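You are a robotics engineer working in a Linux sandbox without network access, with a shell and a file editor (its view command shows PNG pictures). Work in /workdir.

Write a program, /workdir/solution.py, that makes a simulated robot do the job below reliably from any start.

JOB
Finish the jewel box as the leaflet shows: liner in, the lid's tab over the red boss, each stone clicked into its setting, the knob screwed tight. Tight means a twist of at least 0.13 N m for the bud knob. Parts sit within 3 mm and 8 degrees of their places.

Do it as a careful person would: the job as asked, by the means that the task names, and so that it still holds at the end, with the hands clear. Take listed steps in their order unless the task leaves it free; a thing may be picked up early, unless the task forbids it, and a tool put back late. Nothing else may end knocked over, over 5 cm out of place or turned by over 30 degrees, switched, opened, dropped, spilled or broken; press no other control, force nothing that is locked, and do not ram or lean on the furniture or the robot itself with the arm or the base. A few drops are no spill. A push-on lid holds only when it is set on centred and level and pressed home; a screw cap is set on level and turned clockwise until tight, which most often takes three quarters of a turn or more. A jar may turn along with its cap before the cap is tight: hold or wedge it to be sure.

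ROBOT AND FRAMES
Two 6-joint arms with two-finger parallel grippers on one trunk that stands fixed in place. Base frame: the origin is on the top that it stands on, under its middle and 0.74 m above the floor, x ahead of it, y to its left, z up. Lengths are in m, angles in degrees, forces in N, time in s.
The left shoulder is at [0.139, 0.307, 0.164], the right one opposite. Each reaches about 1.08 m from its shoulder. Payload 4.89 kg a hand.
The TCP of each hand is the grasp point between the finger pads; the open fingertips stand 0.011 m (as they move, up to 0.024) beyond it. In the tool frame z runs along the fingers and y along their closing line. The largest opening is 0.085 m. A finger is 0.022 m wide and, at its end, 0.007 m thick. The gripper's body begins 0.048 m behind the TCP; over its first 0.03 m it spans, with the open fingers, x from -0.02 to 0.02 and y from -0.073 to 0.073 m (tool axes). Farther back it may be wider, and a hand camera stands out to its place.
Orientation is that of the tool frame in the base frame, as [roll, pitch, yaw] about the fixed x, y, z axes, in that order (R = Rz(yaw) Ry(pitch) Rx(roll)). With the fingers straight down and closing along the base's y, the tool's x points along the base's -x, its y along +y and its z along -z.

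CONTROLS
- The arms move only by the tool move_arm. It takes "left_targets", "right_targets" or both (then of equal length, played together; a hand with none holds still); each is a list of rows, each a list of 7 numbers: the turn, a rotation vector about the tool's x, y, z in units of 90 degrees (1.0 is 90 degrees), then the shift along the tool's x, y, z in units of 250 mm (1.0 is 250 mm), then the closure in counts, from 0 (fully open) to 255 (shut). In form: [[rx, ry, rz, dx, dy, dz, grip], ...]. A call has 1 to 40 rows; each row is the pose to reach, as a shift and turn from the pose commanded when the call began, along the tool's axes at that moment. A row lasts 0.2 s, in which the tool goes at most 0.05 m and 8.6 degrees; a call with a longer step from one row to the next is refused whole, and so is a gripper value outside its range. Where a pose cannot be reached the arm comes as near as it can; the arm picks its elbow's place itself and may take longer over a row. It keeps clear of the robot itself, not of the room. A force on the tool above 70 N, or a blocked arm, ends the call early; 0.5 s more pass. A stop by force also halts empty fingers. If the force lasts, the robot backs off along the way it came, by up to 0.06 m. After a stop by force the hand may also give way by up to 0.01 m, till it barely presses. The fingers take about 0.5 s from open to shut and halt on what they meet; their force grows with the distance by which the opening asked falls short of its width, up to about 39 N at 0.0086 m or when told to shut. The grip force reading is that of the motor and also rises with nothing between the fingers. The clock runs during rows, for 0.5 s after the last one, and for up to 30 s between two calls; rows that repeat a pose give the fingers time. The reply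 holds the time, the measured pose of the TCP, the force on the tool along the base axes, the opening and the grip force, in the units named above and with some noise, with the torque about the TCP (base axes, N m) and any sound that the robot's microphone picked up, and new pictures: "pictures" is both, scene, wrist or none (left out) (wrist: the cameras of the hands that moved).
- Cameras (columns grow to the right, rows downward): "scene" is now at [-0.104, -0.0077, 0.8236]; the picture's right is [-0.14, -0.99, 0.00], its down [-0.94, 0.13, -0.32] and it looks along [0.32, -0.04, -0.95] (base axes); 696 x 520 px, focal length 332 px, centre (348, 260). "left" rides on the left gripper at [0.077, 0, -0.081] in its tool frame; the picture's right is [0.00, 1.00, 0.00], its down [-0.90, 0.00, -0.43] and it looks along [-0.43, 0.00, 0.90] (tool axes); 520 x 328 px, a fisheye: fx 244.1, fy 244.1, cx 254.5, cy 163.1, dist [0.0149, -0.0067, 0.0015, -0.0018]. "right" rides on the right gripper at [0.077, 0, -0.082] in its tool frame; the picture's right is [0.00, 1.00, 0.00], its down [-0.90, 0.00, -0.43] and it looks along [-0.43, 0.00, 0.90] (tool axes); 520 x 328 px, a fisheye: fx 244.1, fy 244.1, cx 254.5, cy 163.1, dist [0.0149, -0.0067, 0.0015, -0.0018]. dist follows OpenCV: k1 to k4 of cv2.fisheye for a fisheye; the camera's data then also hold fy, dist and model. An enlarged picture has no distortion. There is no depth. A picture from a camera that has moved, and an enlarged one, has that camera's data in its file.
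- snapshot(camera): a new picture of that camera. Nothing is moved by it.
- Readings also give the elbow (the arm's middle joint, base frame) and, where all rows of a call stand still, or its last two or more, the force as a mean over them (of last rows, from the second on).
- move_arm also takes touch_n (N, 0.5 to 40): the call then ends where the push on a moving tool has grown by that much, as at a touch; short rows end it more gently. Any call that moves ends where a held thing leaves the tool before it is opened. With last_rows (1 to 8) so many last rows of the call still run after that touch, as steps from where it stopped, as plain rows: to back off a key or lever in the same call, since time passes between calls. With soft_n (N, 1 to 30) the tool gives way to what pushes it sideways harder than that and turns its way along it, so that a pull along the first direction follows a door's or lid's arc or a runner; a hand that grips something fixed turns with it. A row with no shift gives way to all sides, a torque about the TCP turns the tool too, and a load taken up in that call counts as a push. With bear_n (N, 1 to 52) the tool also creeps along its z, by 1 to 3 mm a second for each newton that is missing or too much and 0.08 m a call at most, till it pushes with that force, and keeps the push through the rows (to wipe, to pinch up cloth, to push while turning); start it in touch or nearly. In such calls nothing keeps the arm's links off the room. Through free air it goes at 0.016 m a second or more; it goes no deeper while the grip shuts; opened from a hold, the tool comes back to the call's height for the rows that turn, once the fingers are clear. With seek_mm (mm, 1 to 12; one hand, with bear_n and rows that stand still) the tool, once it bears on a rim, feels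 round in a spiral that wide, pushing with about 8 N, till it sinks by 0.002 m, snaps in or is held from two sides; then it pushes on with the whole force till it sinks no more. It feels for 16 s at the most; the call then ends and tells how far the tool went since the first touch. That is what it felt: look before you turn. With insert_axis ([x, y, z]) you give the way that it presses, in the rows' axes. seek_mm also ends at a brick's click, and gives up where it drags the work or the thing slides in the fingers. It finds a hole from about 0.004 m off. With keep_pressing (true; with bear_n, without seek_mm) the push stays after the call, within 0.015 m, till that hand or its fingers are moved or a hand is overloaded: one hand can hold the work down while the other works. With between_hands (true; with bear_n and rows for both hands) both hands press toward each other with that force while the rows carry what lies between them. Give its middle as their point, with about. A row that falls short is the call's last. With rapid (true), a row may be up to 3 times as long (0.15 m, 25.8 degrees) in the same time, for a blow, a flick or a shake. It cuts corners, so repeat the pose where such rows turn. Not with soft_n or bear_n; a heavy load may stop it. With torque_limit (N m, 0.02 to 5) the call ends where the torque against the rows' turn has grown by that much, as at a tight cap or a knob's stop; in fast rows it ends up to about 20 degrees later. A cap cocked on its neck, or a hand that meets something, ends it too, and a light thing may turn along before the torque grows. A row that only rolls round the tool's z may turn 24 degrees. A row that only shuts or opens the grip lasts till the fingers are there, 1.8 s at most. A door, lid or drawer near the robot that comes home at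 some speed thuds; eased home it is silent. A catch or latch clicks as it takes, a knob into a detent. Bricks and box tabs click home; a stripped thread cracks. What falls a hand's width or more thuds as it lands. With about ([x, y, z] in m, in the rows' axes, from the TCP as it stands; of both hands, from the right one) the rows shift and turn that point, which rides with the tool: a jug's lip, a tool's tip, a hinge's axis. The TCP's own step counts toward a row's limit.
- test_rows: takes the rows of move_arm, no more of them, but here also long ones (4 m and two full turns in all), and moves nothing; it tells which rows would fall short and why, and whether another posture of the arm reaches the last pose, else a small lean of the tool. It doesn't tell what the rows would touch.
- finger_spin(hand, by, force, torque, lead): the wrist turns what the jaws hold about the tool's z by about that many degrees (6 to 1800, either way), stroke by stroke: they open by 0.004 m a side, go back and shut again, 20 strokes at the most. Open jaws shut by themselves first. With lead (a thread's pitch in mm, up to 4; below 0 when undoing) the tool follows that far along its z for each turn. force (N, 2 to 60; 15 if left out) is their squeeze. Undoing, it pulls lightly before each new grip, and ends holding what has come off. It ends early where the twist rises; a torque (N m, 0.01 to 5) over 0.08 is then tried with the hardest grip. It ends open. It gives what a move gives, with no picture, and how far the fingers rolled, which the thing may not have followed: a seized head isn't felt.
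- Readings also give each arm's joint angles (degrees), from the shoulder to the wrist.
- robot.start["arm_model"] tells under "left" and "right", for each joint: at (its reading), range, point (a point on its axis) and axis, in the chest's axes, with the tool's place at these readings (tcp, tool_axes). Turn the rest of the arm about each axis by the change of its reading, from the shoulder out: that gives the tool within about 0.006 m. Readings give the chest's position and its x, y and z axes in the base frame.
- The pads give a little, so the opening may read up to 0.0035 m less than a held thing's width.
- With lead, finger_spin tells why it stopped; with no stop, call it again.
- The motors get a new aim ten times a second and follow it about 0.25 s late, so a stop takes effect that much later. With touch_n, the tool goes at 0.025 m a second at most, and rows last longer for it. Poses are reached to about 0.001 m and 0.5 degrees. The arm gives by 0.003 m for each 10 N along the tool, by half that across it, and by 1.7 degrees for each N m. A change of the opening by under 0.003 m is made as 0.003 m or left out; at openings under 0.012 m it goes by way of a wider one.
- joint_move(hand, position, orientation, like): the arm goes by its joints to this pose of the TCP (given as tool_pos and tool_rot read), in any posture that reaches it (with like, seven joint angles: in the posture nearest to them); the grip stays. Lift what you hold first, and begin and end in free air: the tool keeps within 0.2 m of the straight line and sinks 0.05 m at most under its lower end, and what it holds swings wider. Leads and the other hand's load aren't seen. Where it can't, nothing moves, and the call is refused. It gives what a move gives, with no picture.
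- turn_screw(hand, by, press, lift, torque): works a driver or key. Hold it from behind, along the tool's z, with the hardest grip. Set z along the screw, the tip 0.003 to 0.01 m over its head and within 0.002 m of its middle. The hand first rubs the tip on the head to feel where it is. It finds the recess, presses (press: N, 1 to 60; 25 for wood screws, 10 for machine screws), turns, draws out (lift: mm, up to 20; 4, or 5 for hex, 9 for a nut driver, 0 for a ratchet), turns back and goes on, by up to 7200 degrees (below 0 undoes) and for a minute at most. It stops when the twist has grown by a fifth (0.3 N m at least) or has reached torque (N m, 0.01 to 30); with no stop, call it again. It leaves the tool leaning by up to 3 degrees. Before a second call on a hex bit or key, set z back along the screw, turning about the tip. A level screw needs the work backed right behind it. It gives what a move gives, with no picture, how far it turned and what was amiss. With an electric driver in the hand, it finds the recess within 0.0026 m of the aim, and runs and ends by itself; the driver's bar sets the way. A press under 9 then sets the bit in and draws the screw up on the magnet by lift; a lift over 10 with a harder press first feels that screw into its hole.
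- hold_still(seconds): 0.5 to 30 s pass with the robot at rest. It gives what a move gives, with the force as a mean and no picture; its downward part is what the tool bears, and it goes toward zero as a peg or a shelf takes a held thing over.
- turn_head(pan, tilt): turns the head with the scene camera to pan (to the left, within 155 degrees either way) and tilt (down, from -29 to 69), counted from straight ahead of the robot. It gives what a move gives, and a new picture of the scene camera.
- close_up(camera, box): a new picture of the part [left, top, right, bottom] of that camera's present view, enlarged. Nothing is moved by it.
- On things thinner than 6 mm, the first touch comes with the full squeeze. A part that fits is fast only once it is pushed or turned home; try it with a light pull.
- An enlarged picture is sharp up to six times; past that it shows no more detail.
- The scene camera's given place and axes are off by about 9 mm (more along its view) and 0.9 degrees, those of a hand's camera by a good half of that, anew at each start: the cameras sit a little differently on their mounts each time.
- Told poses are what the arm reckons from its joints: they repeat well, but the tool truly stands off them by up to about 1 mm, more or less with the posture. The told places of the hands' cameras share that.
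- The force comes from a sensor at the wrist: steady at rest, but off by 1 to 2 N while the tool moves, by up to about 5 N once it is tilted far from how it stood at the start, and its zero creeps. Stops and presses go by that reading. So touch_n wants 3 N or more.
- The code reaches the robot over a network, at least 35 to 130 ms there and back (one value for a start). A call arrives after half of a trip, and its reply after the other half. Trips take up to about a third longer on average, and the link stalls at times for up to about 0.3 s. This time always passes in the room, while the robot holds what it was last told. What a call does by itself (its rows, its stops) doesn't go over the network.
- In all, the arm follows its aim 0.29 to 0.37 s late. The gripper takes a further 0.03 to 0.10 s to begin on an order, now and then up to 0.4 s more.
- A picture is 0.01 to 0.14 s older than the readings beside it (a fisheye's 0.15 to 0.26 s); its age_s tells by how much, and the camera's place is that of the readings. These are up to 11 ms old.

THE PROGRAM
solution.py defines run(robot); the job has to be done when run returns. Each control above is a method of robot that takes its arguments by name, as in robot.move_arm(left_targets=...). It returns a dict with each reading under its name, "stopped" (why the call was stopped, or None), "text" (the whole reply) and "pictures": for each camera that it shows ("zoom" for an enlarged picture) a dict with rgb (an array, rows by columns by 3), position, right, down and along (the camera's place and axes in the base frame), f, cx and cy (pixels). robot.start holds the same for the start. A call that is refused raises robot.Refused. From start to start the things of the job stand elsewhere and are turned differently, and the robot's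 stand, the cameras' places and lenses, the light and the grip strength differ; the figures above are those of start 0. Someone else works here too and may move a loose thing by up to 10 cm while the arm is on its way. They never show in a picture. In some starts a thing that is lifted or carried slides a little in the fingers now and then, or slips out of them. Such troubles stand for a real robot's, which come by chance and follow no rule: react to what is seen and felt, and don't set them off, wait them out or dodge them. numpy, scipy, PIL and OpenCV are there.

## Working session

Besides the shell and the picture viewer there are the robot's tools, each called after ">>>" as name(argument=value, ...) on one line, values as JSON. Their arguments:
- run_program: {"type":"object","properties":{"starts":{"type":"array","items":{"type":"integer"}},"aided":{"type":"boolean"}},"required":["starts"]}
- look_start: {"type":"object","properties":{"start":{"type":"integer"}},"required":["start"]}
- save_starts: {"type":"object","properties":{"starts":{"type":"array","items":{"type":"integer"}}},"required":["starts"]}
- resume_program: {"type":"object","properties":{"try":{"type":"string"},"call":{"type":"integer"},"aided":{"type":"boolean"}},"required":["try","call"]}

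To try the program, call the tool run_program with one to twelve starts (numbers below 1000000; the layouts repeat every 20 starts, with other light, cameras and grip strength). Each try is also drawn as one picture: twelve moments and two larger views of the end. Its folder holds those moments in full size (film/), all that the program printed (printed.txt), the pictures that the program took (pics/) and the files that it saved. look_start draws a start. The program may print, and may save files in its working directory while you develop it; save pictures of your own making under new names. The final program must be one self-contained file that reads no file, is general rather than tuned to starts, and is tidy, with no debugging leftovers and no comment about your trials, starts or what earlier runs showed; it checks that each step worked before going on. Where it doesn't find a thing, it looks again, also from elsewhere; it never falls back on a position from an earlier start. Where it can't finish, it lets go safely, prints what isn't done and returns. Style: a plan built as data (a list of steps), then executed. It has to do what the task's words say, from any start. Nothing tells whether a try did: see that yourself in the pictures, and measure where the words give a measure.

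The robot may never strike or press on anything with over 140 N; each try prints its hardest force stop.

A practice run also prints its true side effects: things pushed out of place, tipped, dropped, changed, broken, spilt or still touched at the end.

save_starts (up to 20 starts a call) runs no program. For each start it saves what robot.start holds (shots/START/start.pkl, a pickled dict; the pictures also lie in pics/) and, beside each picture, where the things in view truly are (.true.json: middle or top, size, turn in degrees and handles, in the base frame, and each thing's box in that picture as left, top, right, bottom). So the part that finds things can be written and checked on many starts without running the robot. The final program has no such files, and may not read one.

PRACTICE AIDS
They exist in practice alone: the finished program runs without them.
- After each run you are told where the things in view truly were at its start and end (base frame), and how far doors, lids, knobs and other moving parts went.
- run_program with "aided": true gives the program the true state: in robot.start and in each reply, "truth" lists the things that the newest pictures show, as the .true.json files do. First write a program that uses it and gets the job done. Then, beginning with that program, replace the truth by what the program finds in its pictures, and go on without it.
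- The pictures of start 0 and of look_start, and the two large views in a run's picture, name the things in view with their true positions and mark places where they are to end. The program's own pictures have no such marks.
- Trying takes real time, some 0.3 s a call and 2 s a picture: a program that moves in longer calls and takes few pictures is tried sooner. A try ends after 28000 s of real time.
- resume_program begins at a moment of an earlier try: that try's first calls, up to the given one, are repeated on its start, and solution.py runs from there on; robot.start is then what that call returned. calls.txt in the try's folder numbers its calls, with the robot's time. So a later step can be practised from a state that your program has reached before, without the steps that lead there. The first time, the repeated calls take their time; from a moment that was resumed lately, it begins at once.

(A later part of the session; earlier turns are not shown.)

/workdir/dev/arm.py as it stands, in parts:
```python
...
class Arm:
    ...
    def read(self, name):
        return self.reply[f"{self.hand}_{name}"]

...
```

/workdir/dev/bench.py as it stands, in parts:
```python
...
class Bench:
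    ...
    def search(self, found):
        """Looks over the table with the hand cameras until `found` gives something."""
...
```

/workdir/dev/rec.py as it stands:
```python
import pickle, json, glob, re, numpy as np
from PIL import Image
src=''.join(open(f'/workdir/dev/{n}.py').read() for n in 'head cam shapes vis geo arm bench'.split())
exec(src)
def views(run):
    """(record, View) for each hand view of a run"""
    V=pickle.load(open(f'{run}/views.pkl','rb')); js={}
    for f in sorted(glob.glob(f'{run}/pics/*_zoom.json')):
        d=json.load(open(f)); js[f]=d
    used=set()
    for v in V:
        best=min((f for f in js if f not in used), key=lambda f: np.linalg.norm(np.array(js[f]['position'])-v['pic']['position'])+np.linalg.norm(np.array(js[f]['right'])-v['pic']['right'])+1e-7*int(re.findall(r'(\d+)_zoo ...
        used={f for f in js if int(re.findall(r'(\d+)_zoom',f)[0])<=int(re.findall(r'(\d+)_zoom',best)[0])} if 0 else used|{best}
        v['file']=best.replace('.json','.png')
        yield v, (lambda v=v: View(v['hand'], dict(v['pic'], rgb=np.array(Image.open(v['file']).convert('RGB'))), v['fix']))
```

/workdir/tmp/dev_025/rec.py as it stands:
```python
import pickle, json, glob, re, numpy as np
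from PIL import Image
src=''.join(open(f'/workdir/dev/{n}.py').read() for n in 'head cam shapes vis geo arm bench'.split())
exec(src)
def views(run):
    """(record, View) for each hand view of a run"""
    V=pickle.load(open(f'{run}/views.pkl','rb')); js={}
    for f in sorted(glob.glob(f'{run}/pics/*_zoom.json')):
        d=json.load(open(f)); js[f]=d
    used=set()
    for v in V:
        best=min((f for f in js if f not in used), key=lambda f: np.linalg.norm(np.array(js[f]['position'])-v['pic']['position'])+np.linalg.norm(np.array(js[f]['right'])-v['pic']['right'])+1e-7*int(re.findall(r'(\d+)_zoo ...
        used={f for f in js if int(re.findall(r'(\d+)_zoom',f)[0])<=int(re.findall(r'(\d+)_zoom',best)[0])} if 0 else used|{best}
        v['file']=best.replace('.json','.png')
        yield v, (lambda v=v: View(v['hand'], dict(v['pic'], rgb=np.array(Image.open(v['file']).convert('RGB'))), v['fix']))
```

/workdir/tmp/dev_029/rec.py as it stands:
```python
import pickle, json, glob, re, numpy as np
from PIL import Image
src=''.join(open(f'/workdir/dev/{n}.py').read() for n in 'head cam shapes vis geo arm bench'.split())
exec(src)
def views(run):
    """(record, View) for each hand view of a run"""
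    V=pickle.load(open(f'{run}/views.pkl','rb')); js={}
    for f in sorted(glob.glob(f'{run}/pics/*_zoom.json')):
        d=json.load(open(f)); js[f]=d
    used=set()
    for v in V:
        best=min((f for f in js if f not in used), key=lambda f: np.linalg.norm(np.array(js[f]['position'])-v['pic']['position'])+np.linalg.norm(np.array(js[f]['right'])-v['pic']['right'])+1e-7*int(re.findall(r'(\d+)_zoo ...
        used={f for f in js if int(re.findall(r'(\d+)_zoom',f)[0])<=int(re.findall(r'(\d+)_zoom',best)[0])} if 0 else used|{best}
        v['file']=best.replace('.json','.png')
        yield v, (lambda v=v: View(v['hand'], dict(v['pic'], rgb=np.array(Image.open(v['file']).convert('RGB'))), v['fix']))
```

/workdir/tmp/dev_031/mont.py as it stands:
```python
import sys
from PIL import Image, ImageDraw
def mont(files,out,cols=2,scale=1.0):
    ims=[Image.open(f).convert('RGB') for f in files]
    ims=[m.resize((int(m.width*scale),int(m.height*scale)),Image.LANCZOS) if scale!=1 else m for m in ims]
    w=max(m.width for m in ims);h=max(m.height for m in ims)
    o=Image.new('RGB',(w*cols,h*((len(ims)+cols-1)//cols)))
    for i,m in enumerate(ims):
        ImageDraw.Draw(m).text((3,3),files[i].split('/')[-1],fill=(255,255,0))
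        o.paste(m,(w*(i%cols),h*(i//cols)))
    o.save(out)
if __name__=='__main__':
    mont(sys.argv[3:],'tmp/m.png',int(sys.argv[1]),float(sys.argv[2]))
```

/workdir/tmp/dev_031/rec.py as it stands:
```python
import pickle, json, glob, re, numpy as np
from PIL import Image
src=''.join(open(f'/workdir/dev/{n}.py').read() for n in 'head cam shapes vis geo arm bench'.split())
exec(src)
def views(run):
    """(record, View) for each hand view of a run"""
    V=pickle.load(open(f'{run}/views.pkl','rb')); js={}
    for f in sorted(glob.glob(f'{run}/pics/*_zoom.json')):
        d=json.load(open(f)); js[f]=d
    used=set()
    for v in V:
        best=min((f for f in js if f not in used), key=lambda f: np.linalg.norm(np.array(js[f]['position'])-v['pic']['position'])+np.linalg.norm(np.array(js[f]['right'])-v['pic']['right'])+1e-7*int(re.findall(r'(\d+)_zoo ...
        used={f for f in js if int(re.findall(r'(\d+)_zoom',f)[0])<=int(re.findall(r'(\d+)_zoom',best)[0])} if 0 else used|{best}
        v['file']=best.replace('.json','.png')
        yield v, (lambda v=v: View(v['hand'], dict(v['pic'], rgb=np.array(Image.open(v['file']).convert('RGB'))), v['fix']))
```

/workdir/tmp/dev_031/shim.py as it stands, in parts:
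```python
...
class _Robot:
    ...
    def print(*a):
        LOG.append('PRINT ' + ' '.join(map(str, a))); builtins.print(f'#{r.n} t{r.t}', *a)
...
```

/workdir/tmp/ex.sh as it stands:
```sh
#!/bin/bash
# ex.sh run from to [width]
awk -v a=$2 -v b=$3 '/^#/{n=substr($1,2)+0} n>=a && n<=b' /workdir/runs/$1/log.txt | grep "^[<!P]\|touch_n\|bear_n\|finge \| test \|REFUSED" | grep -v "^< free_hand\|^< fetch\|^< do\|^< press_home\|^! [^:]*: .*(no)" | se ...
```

>>> run_program(starts=[32,33,34,35,36,37,38,39,40,41,42,43])

```text
start 32: the program ran to its end; ended at 729 s after 508 calls; force stops 0; side effects: none; picture: runs/036_start32/film.png
truly, at the start (base frame, m): velvet liner middle [0.241, -0.221, 0.013], turned 87.0 degrees; jewel box lid middle [0.056, -0.252, 0.02], turned 87.0 degrees; lotus collar middle [0.088, 0.094, 0.004], turned 52.0 degrees; square turquoise stone middle [0.242, -0.003, 0.007], turned 68.0 degrees; square turquoise stone middle [0.026, 0.075, 0.007], turned 73.0 degrees; square turquoise stone middle [0.165, 0.107, 0.007], turned 120.0 degrees; square turquoise stone middle [0.253, 0.298, 0.007], turned 147.0 degrees; round coral stone middle [0.247, 0.18, 0.008], turned 101.0 degrees; round coral stone middle [0.035, 0.141, 0.008], turned 134.0 degrees; round lapis stone middle [0.154, 0.158, 0.008], turned 101.0 degrees; round lapis stone middle [0.159, 0.277, 0.008], turned 135.0 degrees; bud knob middle [0.066, 0.193, 0.014], turned 116.0 degrees
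truly, at the end (base frame, m): jewel box lid middle [0.14, -0.05, 0.054], turned 89.0 degrees; lotus collar middle [0.133, -0.049, 0.061], turned 59.0 degrees; square turquoise stone middle [0.087, -0.094, 0.052], turned 89.0 degrees; square turquoise stone middle [0.178, -0.005, 0.052], turned -1.0 degrees; square turquoise stone middle [0.088, -0.004, 0.052], turned 179.0 degrees; square turquoise stone middle [0.177, -0.095, 0.052], turned 180.0 degrees; round coral stone middle [0.087, -0.049, 0.052], turned 100.0 degrees; round coral stone middle [0.177, -0.05, 0.052], turned 104.0 degrees; round lapis stone middle [0.133, -0.005, 0.052], turned 101.0 degrees; round lapis stone middle [0.132, -0.095, 0.052], turned 134.0 degrees; bud knob middle [0.132, -0.05, 0.079], turned 107.0 degrees
#95 t119.8 To fit the turquoise stone: the fingers did not get the turquoise stone.
calls 508 time 728.8 cpu 13

start 33: the program ran to its end; ended at 731 s after 494 calls; force stops 0; side effects: none; picture: runs/036_start33/film.png
truly, at the start (base frame, m): velvet liner middle [0.233, -0.257, 0.013], turned 100.0 degrees; jewel box lid middle [0.043, -0.245, 0.02], turned 75.0 degrees; lotus collar middle [0.002, 0.161, 0.004], turned 125.0 degrees; square turquoise stone middle [0.089, 0.159, 0.007], turned 87.0 degrees; square turquoise stone middle [0.197, 0.105, 0.007], turned 129.0 degrees; square turquoise stone middle [0.094, 0.089, 0.007], turned 127.0 degrees; square turquoise stone middle [0.145, 0.184, 0.007], turned 164.0 degrees; round coral stone middle [0.14, 0.108, 0.008], turned 69.0 degrees; round coral stone middle [0.028, 0.245, 0.008], turned 121.0 degrees; round lapis stone middle [0.221, 0.147, 0.008], turned 67.0 degrees;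 round lapis stone middle [0.2, 0.339, 0.008], turned 67.0 degrees; bud knob middle [-0.012, 0.096, 0.014], turned 94.0 degrees
truly, at the end (base frame, m): jewel box lid middle [0.138, -0.05, 0.054], turned 90.0 degrees; lotus collar middle [0.131, -0.049, 0.061], turned 93.0 degrees; square turquoise stone middle [0.086, -0.004, 0.052], turned 180.0 degrees; square turquoise stone middle [0.176, -0.005, 0.052], turned 90.0 degrees; square turquoise stone middle [0.175, -0.095, 0.052], turned 89.0 degrees; square turquoise stone middle [0.085, -0.094, 0.052], turned -90.0 degrees; round coral stone middle [0.085, -0.049, 0.052], turned 70.0 degrees; round coral stone middle [0.175, -0.05, 0.052], turned 90.0 degrees; round lapis stone middle [0.131, -0.005, 0.052], turned 66.0 degrees; round lapis stone middle [0.13, -0.095, 0.052], turned 66.0 degrees; bud knob middle [0.13, -0.05, 0.079], turned 9.0 degrees
#117 t148.2 To fit the turquoise stone: the fingers did not get the turquoise stone.
calls 494 time 731.3 cpu 12

start 34: the program ran to its end; ended at 707 s after 539 calls; force stops 0; side effects: none; picture: runs/036_start34/film.png
truly, at the start (base frame, m): velvet liner middle [0.219, -0.169, 0.013], turned 61.0 degrees; jewel box lid middle [0.016, -0.152, 0.02], turned 120.0 degrees; lotus collar middle [0.054, 0.193, 0.004], turned 65.0 degrees; square turquoise stone middle [0.237, 0.152, 0.007], turned 84.0 degrees; square turquoise stone middle [0.117, 0.211, 0.007], turned 136.0 degrees; square turquoise stone middle [0.005, 0.138, 0.007], turned 147.0 degrees; square turquoise stone middle [0.142, 0.267, 0.007], turned 148.0 degrees; round coral stone middle [0.113, 0.159, 0.008], turned 98.0 degrees; round coral stone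 middle [0.273, 0.34, 0.008], turned 133.0 degrees; round lapis stone middle [0.171, 0.339, 0.008], turned 110.0 degrees; round lapis stone middle [0.115, 0.324, 0.008], turned 98.0 degrees; bud knob middle [-0.022, 0.315, 0.014], turned 52.0 degrees; jewel box middle [0.131, 0.05, 0.02], turned 90.0 degrees
truly, at the end (base frame, m): velvet liner middle [0.13, 0.051, 0.017], turned 90.0 degrees; jewel box lid middle [0.138, 0.051, 0.054], turned 90.0 degrees; lotus collar middle [0.131, 0.051, 0.061], turned 86.0 degrees; square turquoise stone middle [0.085, 0.006, 0.052], turned 90.0 degrees; square turquoise stone middle [0.175, 0.006, 0.052], turned 180.0 degrees; square turquoise stone middle [0.085, 0.096, 0.052], turned 90.0 degrees; square turquoise stone middle [0.175, 0.095, 0.052], turned 180.0 degrees; round coral stone middle [0.085, 0.051, 0.052], turned -161.0 degrees; round coral stone middle [0.175, 0.051, 0.052], turned -106.0 degrees; round lapis stone middle [0.13, 0.006, 0.052], turned 126.0 degrees; round lapis stone middle [0.13, 0.096, 0.052], turned 160.0 degrees; bud knob middle [0.13, 0.051, 0.079], turned 151.0 degrees
#48 t55.9 To fit the liner: the liner slid in the fingers.
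#286 t305.2 To fit the coral stone: the coral stone slid in the fingers.
calls 539 time 707.4 cpu 11

start 35: the program ran to its end; ended at 712 s after 514 calls; force stops 0; side effects: none; picture: runs/036_start35/film.png
truly, at the start (base frame, m): velvet liner middle [0.198, -0.22, 0.013], turned 71.0 degrees; jewel box lid middle [-0.018, -0.266, 0.02], turned 100.0 degrees; lotus collar middle [-0.036, 0.122, 0.004], turned 85.0 degrees; square turquoise stone middle [0.228, 0.035, 0.007], turned 68.0 degrees; square turquoise stone middle [0.089, 0.146, 0.007], turned 87.0 degrees; square turquoise stone middle [0.012, 0.123, 0.007], turned 79.0 degrees; square turquoise stone middle [0.072, 0.257, 0.007], turned 168.0 degrees; round coral stone middle [0.263, 0.146, 0.008], turned 97.0 degrees; round coral stone middle [0.046, 0.218, 0.008], turned 125.0 degrees; round lapis stone middle [0.214, 0.161, 0.008], turned 105.0 degrees; round lapis stone middle [0.222, 0.328, 0.008], turned 121.0 degrees; bud knob middle [0.0, 0.237, 0.014], turned 115.0 degrees
truly, at the end (base frame, m): jewel box lid middle [0.14, -0.051, 0.054], turned 90.0 degrees; lotus collar middle [0.132, -0.052, 0.061], turned 148.0 degrees; square turquoise stone middle [0.086, -0.096, 0.052], turned 179.0 degrees; square turquoise stone middle [0.087, -0.006, 0.052], turned 89.0 degrees; square turquoise stone middle [0.177, -0.007, 0.052], turned 90.0 degrees; square turquoise stone middle [0.176, -0.097, 0.052], turned -90.0 degrees; round coral stone middle [0.087, -0.051, 0.052], turned 98.0 degrees; round coral stone middle [0.177, -0.052, 0.052], turned 126.0 degrees; round lapis stone middle [0.131, -0.096, 0.052], turned 105.0 degrees; round lapis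 stone middle [0.132, -0.006, 0.052], turned 121.0 degrees; bud knob middle [0.132, -0.051, 0.079], turned -75.0 degrees
#74 t88.0 To fit the lid: the lid slid in the fingers.
#407 t431.1 To fit the lotus collar: the lotus collar slid in the fingers.
calls 514 time 712.1 cpu 10

start 36: the program ran to its end; ended at 598 s after 429 calls; force stops 0; side effects: none; picture: runs/036_start36/film.png
truly, at the start (base frame, m): velvet liner middle [0.218, -0.197, 0.013], turned 91.0 degrees; jewel box lid middle [0.039, -0.221, 0.02], turned 107.0 degrees; lotus collar middle [0.014, 0.12, 0.004], turned 83.0 degrees; square turquoise stone middle [0.075, 0.106, 0.007], turned 46.0 degrees; square turquoise stone middle [0.096, 0.06, 0.007], turned 88.0 degrees; square turquoise stone middle [0.134, 0.081, 0.007], turned 91.0 degrees; square turquoise stone middle [0.091, 0.201, 0.007], turned 147.0 degrees; round coral stone middle [0.169, 0.148, 0.008], turned 91.0 degrees; round coral stone middle [0.13, 0.133, 0.008], turned 97.0 degrees; round lapis stone middle [0.237, 0.188, 0.008], turned 123.0 degrees; round lapis stone middle [0.153, 0.329, 0.008], turned 100.0 degrees; bud knob middle [-0.007, 0.258, 0.014], turned 89.0 degrees
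truly, at the end (base frame, m): jewel box lid middle [0.138, -0.05, 0.054], turned 89.0 degrees; lotus collar middle [0.131, -0.05, 0.061], turned 56.0 degrees; square turquoise stone middle [0.175, -0.095, 0.052], turned 89.0 degrees; square turquoise stone middle [0.176, -0.005, 0.052], turned 0.0 degrees; square turquoise stone middle [0.085, -0.094, 0.052], turned 179.0 degrees; square turquoise stone middle [0.086, -0.004, 0.052], turned 179.0 degrees; round coral stone middle [0.085, -0.049, 0.052], turned 90.0 degrees; round coral stone middle [0.175, -0.05, 0.052], turned 98.0 degrees; round lapis stone middle [0.13, -0.095, 0.052], turned 122.0 degrees; round lapis stone middle [0.131, -0.005, 0.052], turned 143.0 degrees; bud knob middle [0.13, -0.05, 0.079], turned 63.0 degrees
calls 429 time 597.5 cpu 8

start 37: the program ran to its end; ended at 1135 s after 1117 calls; force stops 0; side effects: none; picture: runs/036_start37/film.png
truly, at the start (base frame, m): velvet liner middle [0.202, -0.242, 0.013], turned 113.0 degrees; jewel box lid middle [0.026, -0.158, 0.02], turned 90.0 degrees; lotus collar middle [0.14, 0.109, 0.004], turned 87.0 degrees; square turquoise stone middle [0.242, 0.169, 0.007], turned 36.0 degrees; square turquoise stone middle [0.261, 0.076, 0.007], turned 70.0 degrees; square turquoise stone middle [0.189, 0.106, 0.007], turned 93.0 degrees; square turquoise stone middle [0.165, 0.205, 0.007], turned 156.0 degrees; round coral stone middle [0.091, 0.279, 0.008], turned 99.0 degrees; round coral stone middle [0.04, 0.228, 0.008], turned 152.0 degrees; round lapis stone middle [0.241, 0.291, 0.008], turned 87.0 degrees; round lapis stone middle [0.222, 0.228, 0.008], turned 129.0 degrees; bud knob middle [-0.041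, 0.222, 0.014], turned 118.0 degrees
truly, at the end (base frame, m): velvet liner middle [0.13, 0.001, 0.017], turned 90.0 degrees; jewel box lid middle [0.139, 0.001, 0.054], turned 90.0 degrees; lotus collar middle [0.14, 0.109, 0.004], turned 87.0 degrees; square turquoise stone middle [0.176, -0.044, 0.052], turned -1.0 degrees; square turquoise stone middle [0.086, 0.046, 0.052], turned 90.0 degrees; square turquoise stone middle [0.086, -0.044, 0.052], turned 180.0 degrees; square turquoise stone middle [0.176, 0.046, 0.052], turned -90.0 degrees; round coral stone middle [0.054, 0.026, 0.008], turned -131.0 degrees; round coral stone middle [0.176, 0.001, 0.052], turned -148.0 degrees; round lapis stone middle [0.241, 0.291, 0.008], turned 87.0 degrees; round lapis stone middle [0.222, 0.228, 0.008], turned 129.0 degrees; bud knob middle [-0.041, 0.222, 0.014], turned 118.0 degrees
#48 t60.0 To fit the liner: the liner slid in the fingers.
#76 t92.0 To fit the liner: the liner slid in the fingers.
#300 t345.5 To fit the coral stone: the coral stone slipped out of the fingers.
#442 t493.9 To fit the coral stone: no coral stone is to be seen.
#538 t587.6 To fit the coral stone: no coral stone is to be seen.
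#634 t677.5 To fit the coral stone: no coral stone is to be seen.
#730 t767.4 To fit the coral stone: no coral stone is to be seen.
#826 t857.1 To fit the coral stone: no coral stone is to be seen.
#922 t947.4 To fit the coral stone: no coral stone is to be seen.
#1018 t1037.6 To fit the coral stone: no coral stone is to be seen.
#1114 t1127.3 To fit the coral stone: no coral stone is to be seen.
#1114 t1127.3 Could not fit the coral stone. Not done: fit the coral stone; fit the lapis stone; fit the lapis stone; fit the lotus collar; fit the bud knob; tighten the bud knob
calls 1117 time 1135.0 cpu 27

start 38: the program ran to its end; ended at 688 s after 448 calls; force stops 0; side effects: none; picture: runs/036_start38/film.png
truly, at the start (base frame, m): velvet liner middle [0.217, -0.182, 0.013], turned 88.0 degrees; jewel box lid middle [0.005, -0.187, 0.02], turned 128.0 degrees; lotus collar middle [0.086, 0.299, 0.004], turned 83.0 degrees; square turquoise stone middle [0.077, 0.165, 0.007], turned 102.0 degrees; square turquoise stone middle [0.25, 0.18, 0.007], turned 124.0 degrees; square turquoise stone middle [0.168, 0.193, 0.007], turned 88.0 degrees; square turquoise stone middle [0.272, 0.281, 0.007], turned 108.0 degrees; round coral stone middle [0.244, 0.237, 0.008], turned 56.0 degrees; round coral stone middle [0.01, 0.202, 0.008], turned 85.0 degrees; round lapis stone middle [0.294, 0.327, 0.008], turned 61.0 degrees; round lapis stone middle [0.197, 0.363, 0.008], turned 93.0 degrees; bud knob middle [-0.066, 0.232, 0.014], turned 111.0 degrees; jewel box middle [0.131, 0.05, 0.02], turned 90.0 degrees
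truly, at the end (base frame, m): jewel box lid middle [0.139, 0.05, 0.054], turned 89.0 degrees; lotus collar middle [0.131, 0.051, 0.061], turned 179.0 degrees; square turquoise stone middle [0.086, 0.096, 0.052], turned 180.0 degrees; square turquoise stone middle [0.176, 0.095, 0.052], turned -91.0 degrees; square turquoise stone middle [0.085, 0.006, 0.052], turned 89.0 degrees; square turquoise stone middle [0.175, 0.005, 0.052], turned 89.0 degrees; round coral stone middle [0.086, 0.051, 0.052], turned 56.0 degrees; round coral stone middle [0.176, 0.05, 0.052], turned 84.0 degrees; round lapis stone middle [0.13, 0.006, 0.052], turned 127.0 degrees; round lapis stone middle [0.131, 0.096, 0.052], turned 92.0 degrees; bud knob middle [0.131, 0.051, 0.079], turned 103.0 degrees
#297 t342.1 To fit the lapis stone: the lapis stone is not where it was.
calls 448 time 687.5 cpu 9

start 39: the program ran to its end; ended at 597 s after 392 calls; force stops 0; side effects: none; picture: runs/036_start39/film.png
truly, at the start (base frame, m): velvet liner middle [0.213, -0.218, 0.013], turned 75.0 degrees; jewel box lid middle [0.019, -0.21, 0.02], turned 84.0 degrees; lotus collar middle [0.054, 0.15, 0.004], turned 129.0 degrees; square turquoise stone middle [0.133, 0.069, 0.007], turned 44.0 degrees; square turquoise stone middle [0.237, -0.006, 0.007], turned 101.0 degrees; square turquoise stone middle [0.214, 0.089, 0.007], turned 123.0 degrees; square turquoise stone middle [0.034, 0.201, 0.007], turned 141.0 degrees; round coral stone middle [0.295, 0.126, 0.008], turned 77.0 degrees; round coral stone middle [0.148, 0.144, 0.008], turned 135.0 degrees; round lapis stone middle [0.227, 0.253, 0.008], turned 80.0 degrees; round lapis stone middle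 [0.268, 0.191, 0.008], turned 120.0 degrees; bud knob middle [0.034, 0.266, 0.014], turned 90.0 degrees
truly, at the end (base frame, m): jewel box lid middle [0.138, -0.05, 0.054], turned 90.0 degrees; lotus collar middle [0.129, -0.05, 0.061], turned 119.0 degrees; square turquoise stone middle [0.175, -0.005, 0.052], turned 0.0 degrees; square turquoise stone middle [0.084, -0.094, 0.052], turned 89.0 degrees; square turquoise stone middle [0.085, -0.004, 0.052], turned 89.0 degrees; square turquoise stone middle [0.174, -0.095, 0.052], turned 179.0 degrees; round coral stone middle [0.085, -0.049, 0.052], turned 77.0 degrees; round coral stone middle [0.175, -0.05, 0.052], turned 135.0 degrees; round lapis stone middle [0.13, -0.005, 0.052], turned 80.0 degrees; round lapis stone middle [0.129, -0.095, 0.052], turned 120.0 degrees; bud knob middle [0.13, -0.05, 0.079], turned 152.0 degrees
calls 392 time 597.1 cpu 7

start 40: the program ran to its end; ended at 772 s after 573 calls; force stops 0; side effects: none; picture: runs/036_start40/film.png
truly, at the start (base frame, m): velvet liner middle [0.193, -0.253, 0.013], turned 77.0 degrees; jewel box lid middle [-0.024, -0.264, 0.02], turned 89.0 degrees; lotus collar middle [-0.019, 0.149, 0.004], turned 120.0 degrees; square turquoise stone middle [0.098, 0.097, 0.007], turned 81.0 degrees; square turquoise stone middle [0.265, 0.013, 0.007], turned 99.0 degrees; square turquoise stone middle [0.216, 0.113, 0.007], turned 128.0 degrees; square turquoise stone middle [0.095, 0.307, 0.007], turned 133.0 degrees; round coral stone middle [0.073, 0.163, 0.008], turned 78.0 degrees; round coral stone middle [0.249, 0.238, 0.008], turned 118.0 degrees; round lapis stone middle [0.156, 0.179, 0.008], turned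 52.0 degrees; round lapis stone middle [0.16, 0.343, 0.008], turned 120.0 degrees; bud knob middle [0.066, 0.21, 0.014], turned 73.0 degrees
truly, at the end (base frame, m): jewel box lid middle [0.139, -0.05, 0.054], turned 90.0 degrees; lotus collar middle [0.131, -0.05, 0.061], turned 56.0 degrees; square turquoise stone middle [0.086, -0.004, 0.052], turned 179.0 degrees; square turquoise stone middle [0.175, -0.095, 0.052], turned 89.0 degrees; square turquoise stone middle [0.085, -0.094, 0.052], turned -91.0 degrees; square turquoise stone middle [0.176, -0.005, 0.052], turned 180.0 degrees; round coral stone middle [0.176, -0.05, 0.052], turned -105.0 degrees; round coral stone middle [0.086, -0.049, 0.052], turned -122.0 degrees; round lapis stone middle [0.13, -0.095, 0.052], turned 49.0 degrees; round lapis stone middle [0.131, -0.005, 0.052], turned 134.0 degrees; bud knob middle [0.131, -0.05, 0.079], turned 61.0 degrees
#74 t89.8 To fit the lid: the lid slid in the fingers.
#219 t250.1 To fit the turquoise stone: the turquoise stone slid in the fingers.
#320 t351.9 To fit the coral stone: the coral stone slid in the fingers.
calls 573 time 772.4 cpu 13

start 41: the program ran to its end; ended at 636 s after 426 calls; force stops 0; side effects: none; picture: runs/036_start41/film.png
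truly, at the start (base frame, m): velvet liner middle [0.218, -0.179, 0.013], turned 53.0 degrees; jewel box lid middle [0.027, -0.201, 0.02], turned 87.0 degrees; lotus collar middle [-0.041, 0.094, 0.004], turned 71.0 degrees; square turquoise stone middle [0.127, 0.121, 0.007], turned 55.0 degrees; square turquoise stone middle [0.246, 0.058, 0.007], turned 141.0 degrees; square turquoise stone middle [0.271, 0.146, 0.007], turned 91.0 degrees; square turquoise stone middle [0.248, 0.357, 0.007], turned 120.0 degrees; round coral stone middle [0.282, 0.101, 0.008], turned 45.0 degrees; round coral stone middle [0.118, 0.196, 0.008], turned 133.0 degrees; round lapis stone middle [0.18, 0.181, 0.008], turned 96.0 degrees; round lapis stone middle [0.163, 0.375, 0.008], turned 116.0 degrees; bud knob middle [0.081, 0.251, 0.014], turned 89.0 degrees; jewel box middle [0.131, 0.0, 0.02], turned 90.0 degrees
truly, at the end (base frame, m): velvet liner middle [0.131, 0.001, 0.017], turned 90.0 degrees; jewel box lid middle [0.138, 0.0, 0.054], turned 90.0 degrees; lotus collar middle [0.131, 0.0, 0.061], turned -1.0 degrees; square turquoise stone middle [0.086, 0.046, 0.052], turned 90.0 degrees; square turquoise stone middle [0.085, -0.044, 0.052], turned -91.0 degrees; square turquoise stone middle [0.175, -0.045, 0.052], turned 180.0 degrees; square turquoise stone middle [0.176, 0.045, 0.052], turned -90.0 degrees; round coral stone middle [0.085, 0.001, 0.052], turned 45.0 degrees; round coral stone middle [0.175, 0.0, 0.052], turned 133.0 degrees; round lapis stone middle [0.13, -0.045, 0.052], turned 96.0 degrees; round lapis stone middle [0.131, 0.045, 0.052], turned 145.0 degrees; bud knob middle [0.13, 0.0, 0.079], turned -163.0 degrees
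calls 426 time 635.9 cpu 8

start 42: the program ran to its end; ended at 609 s after 411 calls; force stops 0; side effects: none; picture: runs/036_start42/film.png
truly, at the start (base frame, m): velvet liner middle [0.194, -0.228, 0.013], turned 89.0 degrees; jewel box lid middle [0.0, -0.184, 0.02], turned 101.0 degrees; lotus collar middle [0.016, 0.179, 0.004], turned 93.0 degrees; square turquoise stone middle [0.235, 0.052, 0.007], turned 101.0 degrees; square turquoise stone middle [0.124, 0.14, 0.007], turned 132.0 degrees; square turquoise stone middle [0.15, 0.205, 0.007], turned 106.0 degrees; square turquoise stone middle [0.097, 0.223, 0.007], turned 156.0 degrees; round coral stone middle [0.2, 0.239, 0.008], turned 41.0 degrees; round coral stone middle [0.1, 0.317, 0.008], turned 128.0 degrees; round lapis stone middle [0.226, 0.168, 0.008], turned 81.0 degrees; round lapis stone middle [0.258, 0.261, 0.008], turned 70.0 degrees; bud knob middle [0.008, 0.257, 0.014], turned 53.0 degrees
truly, at the end (base frame, m): velvet liner middle [0.131, 0.002, 0.017], turned 89.0 degrees; jewel box lid middle [0.138, 0.0, 0.054], turned 89.0 degrees; lotus collar middle [0.129, 0.001, 0.061], turned 122.0 degrees; square turquoise stone middle [0.084, -0.044, 0.052], turned 89.0 degrees; square turquoise stone middle [0.174, -0.045, 0.052], turned 180.0 degrees; square turquoise stone middle [0.085, 0.046, 0.052], turned 90.0 degrees; square turquoise stone middle [0.175, 0.045, 0.052], turned 180.0 degrees; round coral stone middle [0.085, 0.001, 0.052], turned 41.0 degrees; round coral stone middle [0.175, 0.0, 0.052], turned -161.0 degrees; round lapis stone middle [0.13, 0.046, 0.052], turned 79.0 degrees; round lapis stone middle [0.129, -0.044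, 0.052], turned 71.0 degrees; bud knob middle [0.13, 0.001, 0.079], turned 103.0 degrees
calls 411 time 608.9 cpu 8

start 43: the program ran to its end; ended at 647 s after 441 calls; force stops 0; side effects: none; picture: runs/036_start43/film.png
truly, at the start (base frame, m): velvet liner middle [0.211, -0.216, 0.013], turned 62.0 degrees; jewel box lid middle [0.022, -0.242, 0.02], turned 104.0 degrees; lotus collar middle [0.073, 0.056, 0.004], turned 69.0 degrees; square turquoise stone middle [0.232, 0.129, 0.007], turned 96.0 degrees; square turquoise stone middle [0.238, 0.052, 0.007], turned 72.0 degrees; square turquoise stone middle [0.028, 0.199, 0.007], turned 87.0 degrees; square turquoise stone middle [0.142, 0.281, 0.007], turned 98.0 degrees; round coral stone middle [0.286, 0.127, 0.008], turned 48.0 degrees; round coral stone middle [0.17, 0.173, 0.008], turned 114.0 degrees; round lapis stone middle [0.221, 0.225, 0.008], turned 107.0 degrees; round lapis stone middle [0.105, 0.26, 0.008], turned 117.0 degrees; bud knob middle [0.001, 0.258, 0.014], turned 88.0 degrees
truly, at the end (base frame, m): jewel box lid middle [0.139, -0.051, 0.054], turned 90.0 degrees; lotus collar middle [0.132, -0.05, 0.061], turned 26.0 degrees; square turquoise stone middle [0.176, -0.096, 0.052], turned 88.0 degrees; square turquoise stone middle [0.086, -0.095, 0.052], turned 89.0 degrees; square turquoise stone middle [0.177, -0.006, 0.052], turned 179.0 degrees; square turquoise stone middle [0.087, -0.005, 0.052], turned 179.0 degrees; round coral stone middle [0.086, -0.05, 0.052], turned 47.0 degrees; round coral stone middle [0.176, -0.051, 0.052], turned 113.0 degrees; round lapis stone middle [0.131, -0.095, 0.052], turned -133.0 degrees;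 round lapis stone middle [0.132, -0.005, 0.052], turned -76.0 degrees; bud knob middle [0.131, -0.05, 0.079], turned 120.0 degrees
#278 t309.4 To fit the lapis stone: the lapis stone slid in the fingers.
calls 441 time 646.9 cpu 9
```

```bash
cd /workdir; tmp/ex.sh 036_start37 290 445 230 | head -40; ls runs/036_start37/pics | sed -n 30,75p | tr '\n' ' '; grep -n "picture" runs/036_start37/log.txt | awk -F: '{print $2}' | sed -n 30,70p | tr '\n' ' '; cat tmp/show.py
```

```text
#291 r t337.5 8 {'touch_n': 4} [0.0904, 0.2799, 0.0294] [-180.0, -0.1, -60.0] F[-0.7, 0.4, 0.4] M0.01 w0.0317   e[0.2, 0.1, 0.1]
< pick True <coral [-0.3, -0.2, 29.3] y-105.8 c0.72>
< measure_host  <lid [129.9, 1.9, 34.0] y0.1 c0.79>
< check_load  <coral [-0.1, 0.3, 29.3] y-105.8 c0.55>
! put_in: the coral stone slipped out of the fingers
PRINT To fit the coral stone: the coral stone slipped out of the fingers.
< survey  <lid [129.9, 1.9, 34.0] y0.1 c0.79> <turquoise [174.8, 47.0, 44.0] y0.1 c0.00> <turquoise [175.0, -43.0, 44.0] y0.1 c0.00> <turquoise [84.8, 46.8, 44.0] y0.1 c0.00> <turquoise [85.0, -43.2, 44.0] y0.1 c0.00> <lotus [139.
< clear_host  
< measure_host  <lid [130.2, 1.8, 34.0] y0.0 c0.79>
< find_host  <lid [130.2, 1.8, 34.0] y0.0 c0.79>
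< measure_part <coral [39.8, 228.2, -0.0] y29.5 c0.83> 
< inspect <coral [39.3, 228.8, -0.0] y29.5 c0.91> 
< measure_part <coral [39.2, 228.9, -0.0] y29.5 c1.00> 
#343 r t406.9 9 {'touch_n': 4} [0.0403, 0.2285, 0.0293] [-179.9, -0.1, -60.1] F[-0.9, 0.0, 0.7] M0.02 w0.032   e[1.1, -0.4, 0.0]
< pick True <coral [-0.9, -0.1, 29.3] y-89.6 c0.56>
< measure_host  <lid [129.8, 1.8, 34.0] y0.1 c0.82>
< check_load  <coral [-0.9, -0.3, 29.3] y-89.6 c0.63>
#353 r t418.1 6 {'touch_n': 3} [0.1762, 0.0016, 0.0748] [-179.9, -0.2, 0.0] F[-1.3, -0.1, 1.1] M0.02 w0.0179 TOUCH  e[0.6, 0.1, 4.5]
#354 r t419.9 5 {'bear_n': 20} [0.1762, 0.0015, 0.0737] [-179.9, -0.1, 0.0] F[-4.0, -5.3, 20.5] M0.02 w0.0179  {'heard': 'snap'} e[0.0, -0.1, -1.1]
< put_in  
< measure_host  <lid [130.4, 1.8, 34.0] y0.1 c0.88>
< survey  <lid [130.4, 1.8, 34.0] y0.1 c0.88> <turquoise [175.3, 46.9, 44.0] y0.1 c0.00> <turquoise [175.5, -43.1, 44.0] y0.1 c0.00> <turquoise [85.3, 46.7, 44.0] y0.1 c0.00> <turquoise [85.5, -43.3, 44.0] y0.1 c0.00> <coral [175.
#392 test left hand would fall short: row 7, 8 (row 7: the arm would meet the robot's body; short by 0.015 m and 8.0 degrees; no clear posture reaches the last pose from here; it does with the tool turned by [1
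#393 test left hand would fall short: row 7, 8 (row 7: the arm would meet the robot's body; short by 0.015 m and 8.0 degrees; no clear posture reaches the last pose from here; it does with the tool turned by [1
#394 test left hand would fall short: row 7, 8 (row 7: the arm would meet the robot's body; short by 0.015 m and 8.0 degrees; no clear posture reaches the last pose from here; it does with the tool turned by [1
#395 test left hand would fall short: row 11, 12 (row 11: the arm would meet the robot's body; short by 0.003 m and 2.0 degrees; no clear posture reaches the last pose from here; it does with the tool turned by
#396 test left hand would fall short: row 11, 12 (row 11: the arm would meet the robot's body; short by 0.003 m and 2.0 degrees; no clear posture reaches the last pose from here; it does with the tool turned by
#397 test left hand would fall short: row 11, 12 (row 11: the arm would meet the robot's body; short by 0.003 m and 2.0 degrees; no clear posture reaches the last pose from here; it does with the tool turned by
#398 test left hand would fall short: row 3, 4 (row 3: the arm would meet the robot's body; short by 0.014 m and 3.0 degrees; no clear posture reaches the last pose from here; it does with the tool turned by [1
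#399 test left hand would fall short: row 3, 4 (row 3: the arm would meet the robot's body; short by 0.014 m and 3.0 degrees; no clear posture reaches the last pose from here; it does with the tool turned by [1
#400 test left hand would fall short: row 3, 4 (row 3: the arm would meet the robot's body; short by 0.014 m and 3.0 degrees; no clear posture reaches the last pose from here; it does with the tool turned by [1
#409 test left hand would fall short: row 5, 6, 7 (row 5: the arm would meet the robot's body; short by 0.01 m and 0.0 degrees; another posture of the arm reaches the last pose)
#410 test left hand would fall short: row 5, 6, 7 (row 5: the arm would meet the robot's body; short by 0.01 m and 0.0 degrees; another posture of the arm reaches the last pose)
#411 test left hand would fall short: row 5, 6, 7 (row 5: the arm would meet the robot's body; short by 0.01 m and 0.0 degrees; another posture of the arm reaches the last pose)
#412 test left hand would fall short: row 14, 15, 16 (row 14: the arm would meet the robot's body; short by 0.006 m and 0.0 degrees; no clear posture reaches the last pose from here; it does with the tool turne
#413 test left hand would fall short: row 10, 11, 12 (row 10: the arm would meet the robot's body; short by 0.031 m and 3.0 degrees; no clear posture reaches the last pose from here; it does with the tool turne
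#414 test left hand would fall short: row 10, 11, 12 (row 10: the arm would meet the robot's body; short by 0.006 m and 0.0 degrees; no clear posture reaches the last pose from here; it does with the tool turne
PRINT To fit the coral stone: no coral stone is to be seen.
070_zoom.png 074_zoom.json 074_zoom.png 079_zoom.json 079_zoom.png 086_zoom.json 086_zoom.png 091_zoom.json 091_zoom.png 1000_zoom.json 1000_zoom.png 1001_zoom.json 1001_zoom.png 1008_zoom.json 1008_zoom.png 1012_zoom.json 1012_zoom.png 1016_zoom.json 1016_zoom.png 1020_zoom.json 1020_zoom.png 1024_zoom.json 1024_zoom.png 1037_zoom.json 1037_zoom.png 103_zoom.json 103_zoom.png 1041_zoom.json 1041_zoom.png 1052_zoom.json 1052_zoom.png 1056_zoom.json 1056_zoom.png 1060_zoom.json 1060_zoom.png 1064_zoom.json 1064_zoom.png 1068_zoom.json 1068_zoom.png 1072_zoom.json 1072_zoom.png 1076_zoom.json 1076_zoom.png 107_zoom.json 107_zoom.png 1080_zoom.json #172 picture #176 picture #180 picture #184 picture #190 picture #194 picture #206 picture #210 picture #216 picture #220 picture #232 picture #236 picture #242 picture #246 picture #258 picture #262 picture #268 picture #272 picture #284 picture #288 picture #294 picture #298 picture #306 picture #307 picture #314 picture #318 picture #328 picture #332 picture #336 picture #340 picture #346 picture #350 picture #362 picture #367 picture #368 picture #375 picture #379 picture #383 picture #387 picture #391 picture #404 picture import sys; sys.path.insert(0,'/workdir/dev')
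from rec import *
from mont import mont
# show.py cols scale run:n,n run:n,n
fs=[]
for a in sys.argv[3:]:
    run,ns=a.split(':'); ns=[int(x) for x in ns.split(',')]
    vs=[v for v,g in views('/workdir/runs/'+run)]
    for n in ns:
        v=max((v for v in vs if v['n']<=n),key=lambda v:v['n']); fs.append(v['file']); print(run,v['n'],v['file'].split('/')[-1])
mont(fs,'/workdir/tmp/m.png',int(sys.argv[1]),float(sys.argv[2]))
```

View /workdir/runs/036_start37/film.png

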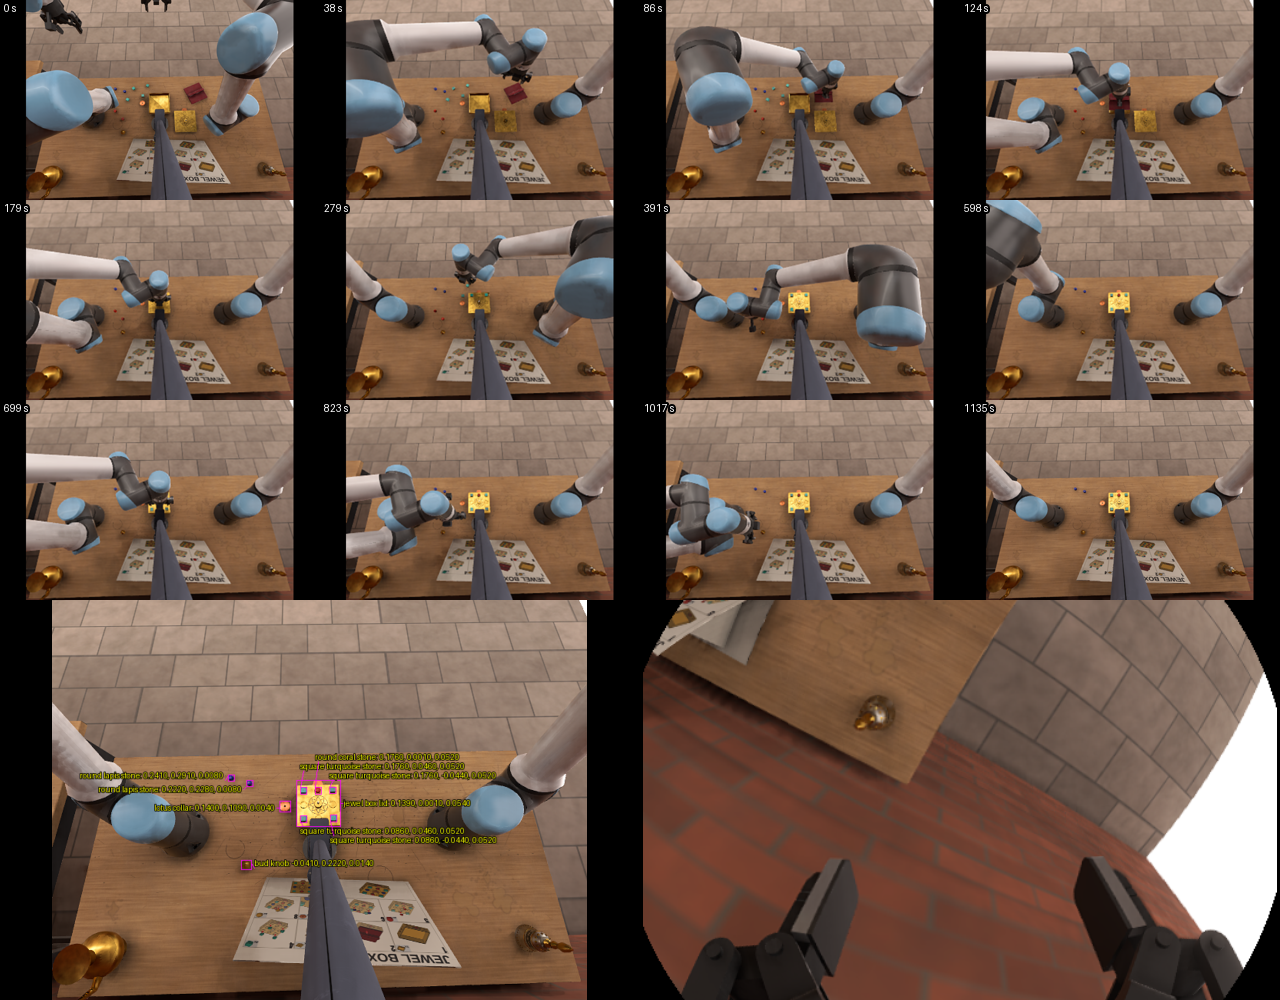

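```bash
cd /workdir; python3 tmp/show.py 4 0.45 036_start37:314,318,375,379,383,387,391,404,408,418,422,426 ; grep -B2 "^#\(314\|318\|375\|379\|383\|387\|391\|404\|408\|418\|422\|426\) " runs/036_start37/log.txt | grep "move_ . t[0-9.]* 2 " | cut -c1-110; sed -n '/^#299/,/^#305/p' runs/036_start37/log.txt | cut -c1-220; cat dev/rec.py
```

```text
036_start37 314 353_zoom.png
036_start37 318 357_zoom.png
036_start37 375 417_zoom.png
036_start37 379 421_zoom.png
036_start37 383 425_zoom.png
036_start37 387 429_zoom.png
036_start37 391 434_zoom.png
036_start37 404 447_zoom.png
036_start37 408 451_zoom.png
036_start37 418 461_zoom.png
036_start37 422 465_zoom.png
036_start37 426 469_zoom.png
#312 move_ l t369.0 2  [0.0965, 0.0022, 0.1251] [-179.9, 0.0, 0.1] F[0.4, -0.3, -0.2] M0.02 w0.0845   e[-0.4, 
#313 move_ l t370.1 2  [0.0968, 0.0018, 0.1247] [180.0, 0.0, 0.2] F[0.4, -0.5, 0.2] M0.01 w0.0845   e[-0.1, -0
#317 move_ l t372.4 2  [0.0968, 0.0019, 0.1246] [180.0, 0.0, 0.2] F[0.3, -0.4, 0.1] M0.01 w0.0845   e[-0.1, 0.
#373 move_ l t447.3 2  [0.1499, 0.0002, 0.1494] [-180.0, -0.2, -0.1] F[0.6, -0.2, -0.3] M0.02 w0.0845   e[-0.1
#374 move_ l t448.4 2  [0.1501, 0.0004, 0.1495] [179.9, -0.2, 0.0] F[0.5, -0.1, -0.1] M0.02 w0.0845   e[0.1, 0
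#378 move_ l t451.2 2  [0.27, 0.0004, 0.1501] [179.9, -0.2, 0.0] F[0.3, -0.3, -0.3] M0.02 w0.0845   e[0.0, 0.4
#382 move_ l t454.4 2  [0.15, 0.1394, 0.1496] [179.9, -0.1, 0.0] F[0.5, -0.7, -0.1] M0.01 w0.0845   e[-0.0, -0
#386 move_ l t457.2 2  [0.2698, 0.1407, 0.1495] [179.9, -0.1, 0.0] F[0.1, -0.4, -0.3] M0.02 w0.0845   e[-0.2, 
#390 move_ l t460.8 2  [0.02, 0.14, 0.15] [179.9, -0.2, 0.0] F[0.8, -0.4, -0.1] M0.02 w0.0845   e[-0.0, 0.0, 0
#403 move_ l t467.0 2  [0.1249, 0.2365, 0.1498] [-179.9, -0.2, 120.0] F[0.7, -0.6, -0.6] M0.02 w0.0845   e[-0.
#407 move_ l t469.8 2  [0.2448, 0.2367, 0.1494] [-179.9, -0.2, 120.0] F[0.8, -0.7, -0.4] M0.02 w0.0845   e[-0.
#417 move_ l t474.0 2  [-0.0299, 0.23, 0.1502] [-179.8, 0.0, 89.9] F[0.6, -0.7, -0.2] M0.0 w0.0845   e[0.1, -0
#421 move_ l t478.3 2  [0.1002, -0.0898, 0.1502] [-180.0, -0.1, 89.9] F[0.5, -0.4, -0.4] M0.0 w0.0845   e[0.2,
#425 move_ l t481.3 2  [0.22, -0.1904, 0.1497] [-180.0, -0.1, 89.9] F[0.6, -0.3, -0.1] M0.0 w0.0845   e[0.0, -
import pickle, json, glob, re, numpy as np
from PIL import Image
src=''.join(open(f'/workdir/dev/{n}.py').read() for n in 'head cam shapes vis geo arm bench'.split())
exec(src)
def views(run):
    """(record, View) for each hand view of a run"""
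    V=pickle.load(open(f'{run}/views.pkl','rb')); js={}
    for f in sorted(glob.glob(f'{run}/pics/*_zoom.json')):
        d=json.load(open(f)); js[f]=d
    used=set()
    for v in V:
        best=min((f for f in js if f not in used), key=lambda f: np.linalg.norm(np.array(js[f]['position'])-v['pic']['position'])+np.linalg.norm(np.array(js[f]['right'])-v['pic']['right'])+1e-7*int(re.findall(r'(\d+)_zoom',f)[0]))
        used={f for f in js if int(re.findall(r'(\d+)_zoom',f)[0])<=int(re.findall(r'(\d+)_zoom',best)[0])} if 0 else used|{best}
        v['file']=best.replace('.json','.png')
        yield v, (lambda v=v: View(v['hand'], dict(v['pic'], rgb=np.array(Image.open(v['file']).convert('RGB'))), v['fix']))
```

View /workdir/tmp/m.png

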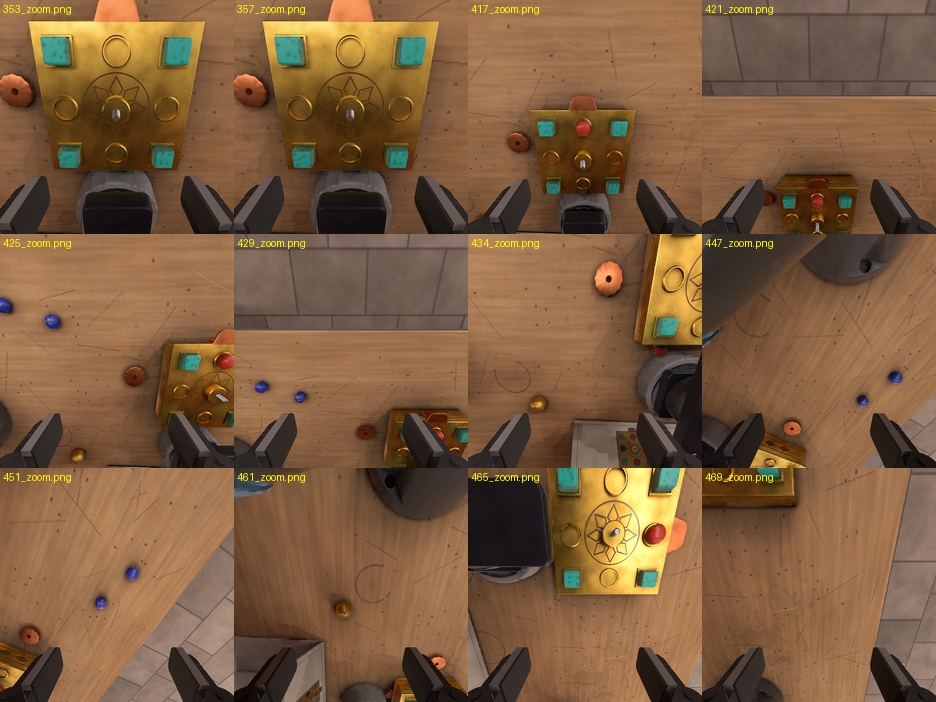

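```bash
cd /workdir; for f in runs/0[1-3]*/log.txt; do if ! grep -q SABOTAGE $f; then grep -q "slipped out\|hangs by" $f && python3 - $f <<'E'
import sys,re
L=open(sys.argv[1]).read().split('\n')
for i,l in enumerate(L):
    if l.startswith('PRINT') and ('slipped' in l or 'hangs by' in l):
        mv=[x for x in L[:i] if re.match(r'#\d+ move',x)]
        pk=[x for x in L[:i] if 'touch_n' in x][-1]
        g=lambda x:re.search(r'\[([-\d., ]+)\]',x)[1]
        nm=l.split('fit the ')[1].split()[0].strip(':')
        nxt=[x for x in L[i:] if x.startswith('< measure_part <'+nm)][:1]
        print(sys.argv[1].split('/')[1],nm,'hang' if 'hangs' in l else '', 'pick',g(pk),'| stop',g(mv[-1]),'| next',nxt and nxt[0][15:60])
E
fi; done; ls runs | wc -l; grep -l SABOTAGE runs/*/log.txt | tr '\n' ' '
```

```text
031_start21 lotus  pick -0.0409, 0.0931, 0.0248 | stop -0.0409, 0.0934, 0.1471 | next <lotus [-42.3, 92.2, 0.0] y86.4 c0.89> 
031_start25 coral  pick 0.2596, 0.3025, 0.0296 | stop 0.2104, 0.2128, 0.0826 | next <coral// [254.9, 288.0, -0.0] y37.5 c0.80> 
031_start25 bud  pick 0.0997, 0.2389, 0.0274 | stop 0.0986, 0.1064, 0.0981 | next <bud [92.9, 143.8, -0.0] y87.7 c0.75> 
031_start27 bud  pick -0.0118, 0.3016, 0.0275 | stop 0.0193, 0.2171, 0.0816 | next <bud/ [-43.4, 269.1, -0.0] y-153.6 c0.43> 
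031_start30 lotus  pick 0.0927, 0.0994, 0.0247 | stop 0.0966, -0.0273, 0.1202 | next <lotus [96.8, 44.3, 0.0] y1.1 c0.84> 
036_start37 coral  pick 0.0904, 0.2799, 0.0294 | stop 0.1752, 0.0021, 0.1322 | next <coral [39.8, 228.2, -0.0] y29.5 c0.83> 
88
runs/029_start12/log.txt runs/029_start3/log.txt runs/029_start5/log.txt runs/029_start8/log.txt Traceback (most recent call last):
  File "<stdin>", line 8, in <module>
IndexError: list index out of range
Traceback (most recent call last):
  File "<stdin>", line 8, in <module>
IndexError: list index out of range
Traceback (most recent call last):
  File "<stdin>", line 8, in <module>
IndexError: list index out of range
```

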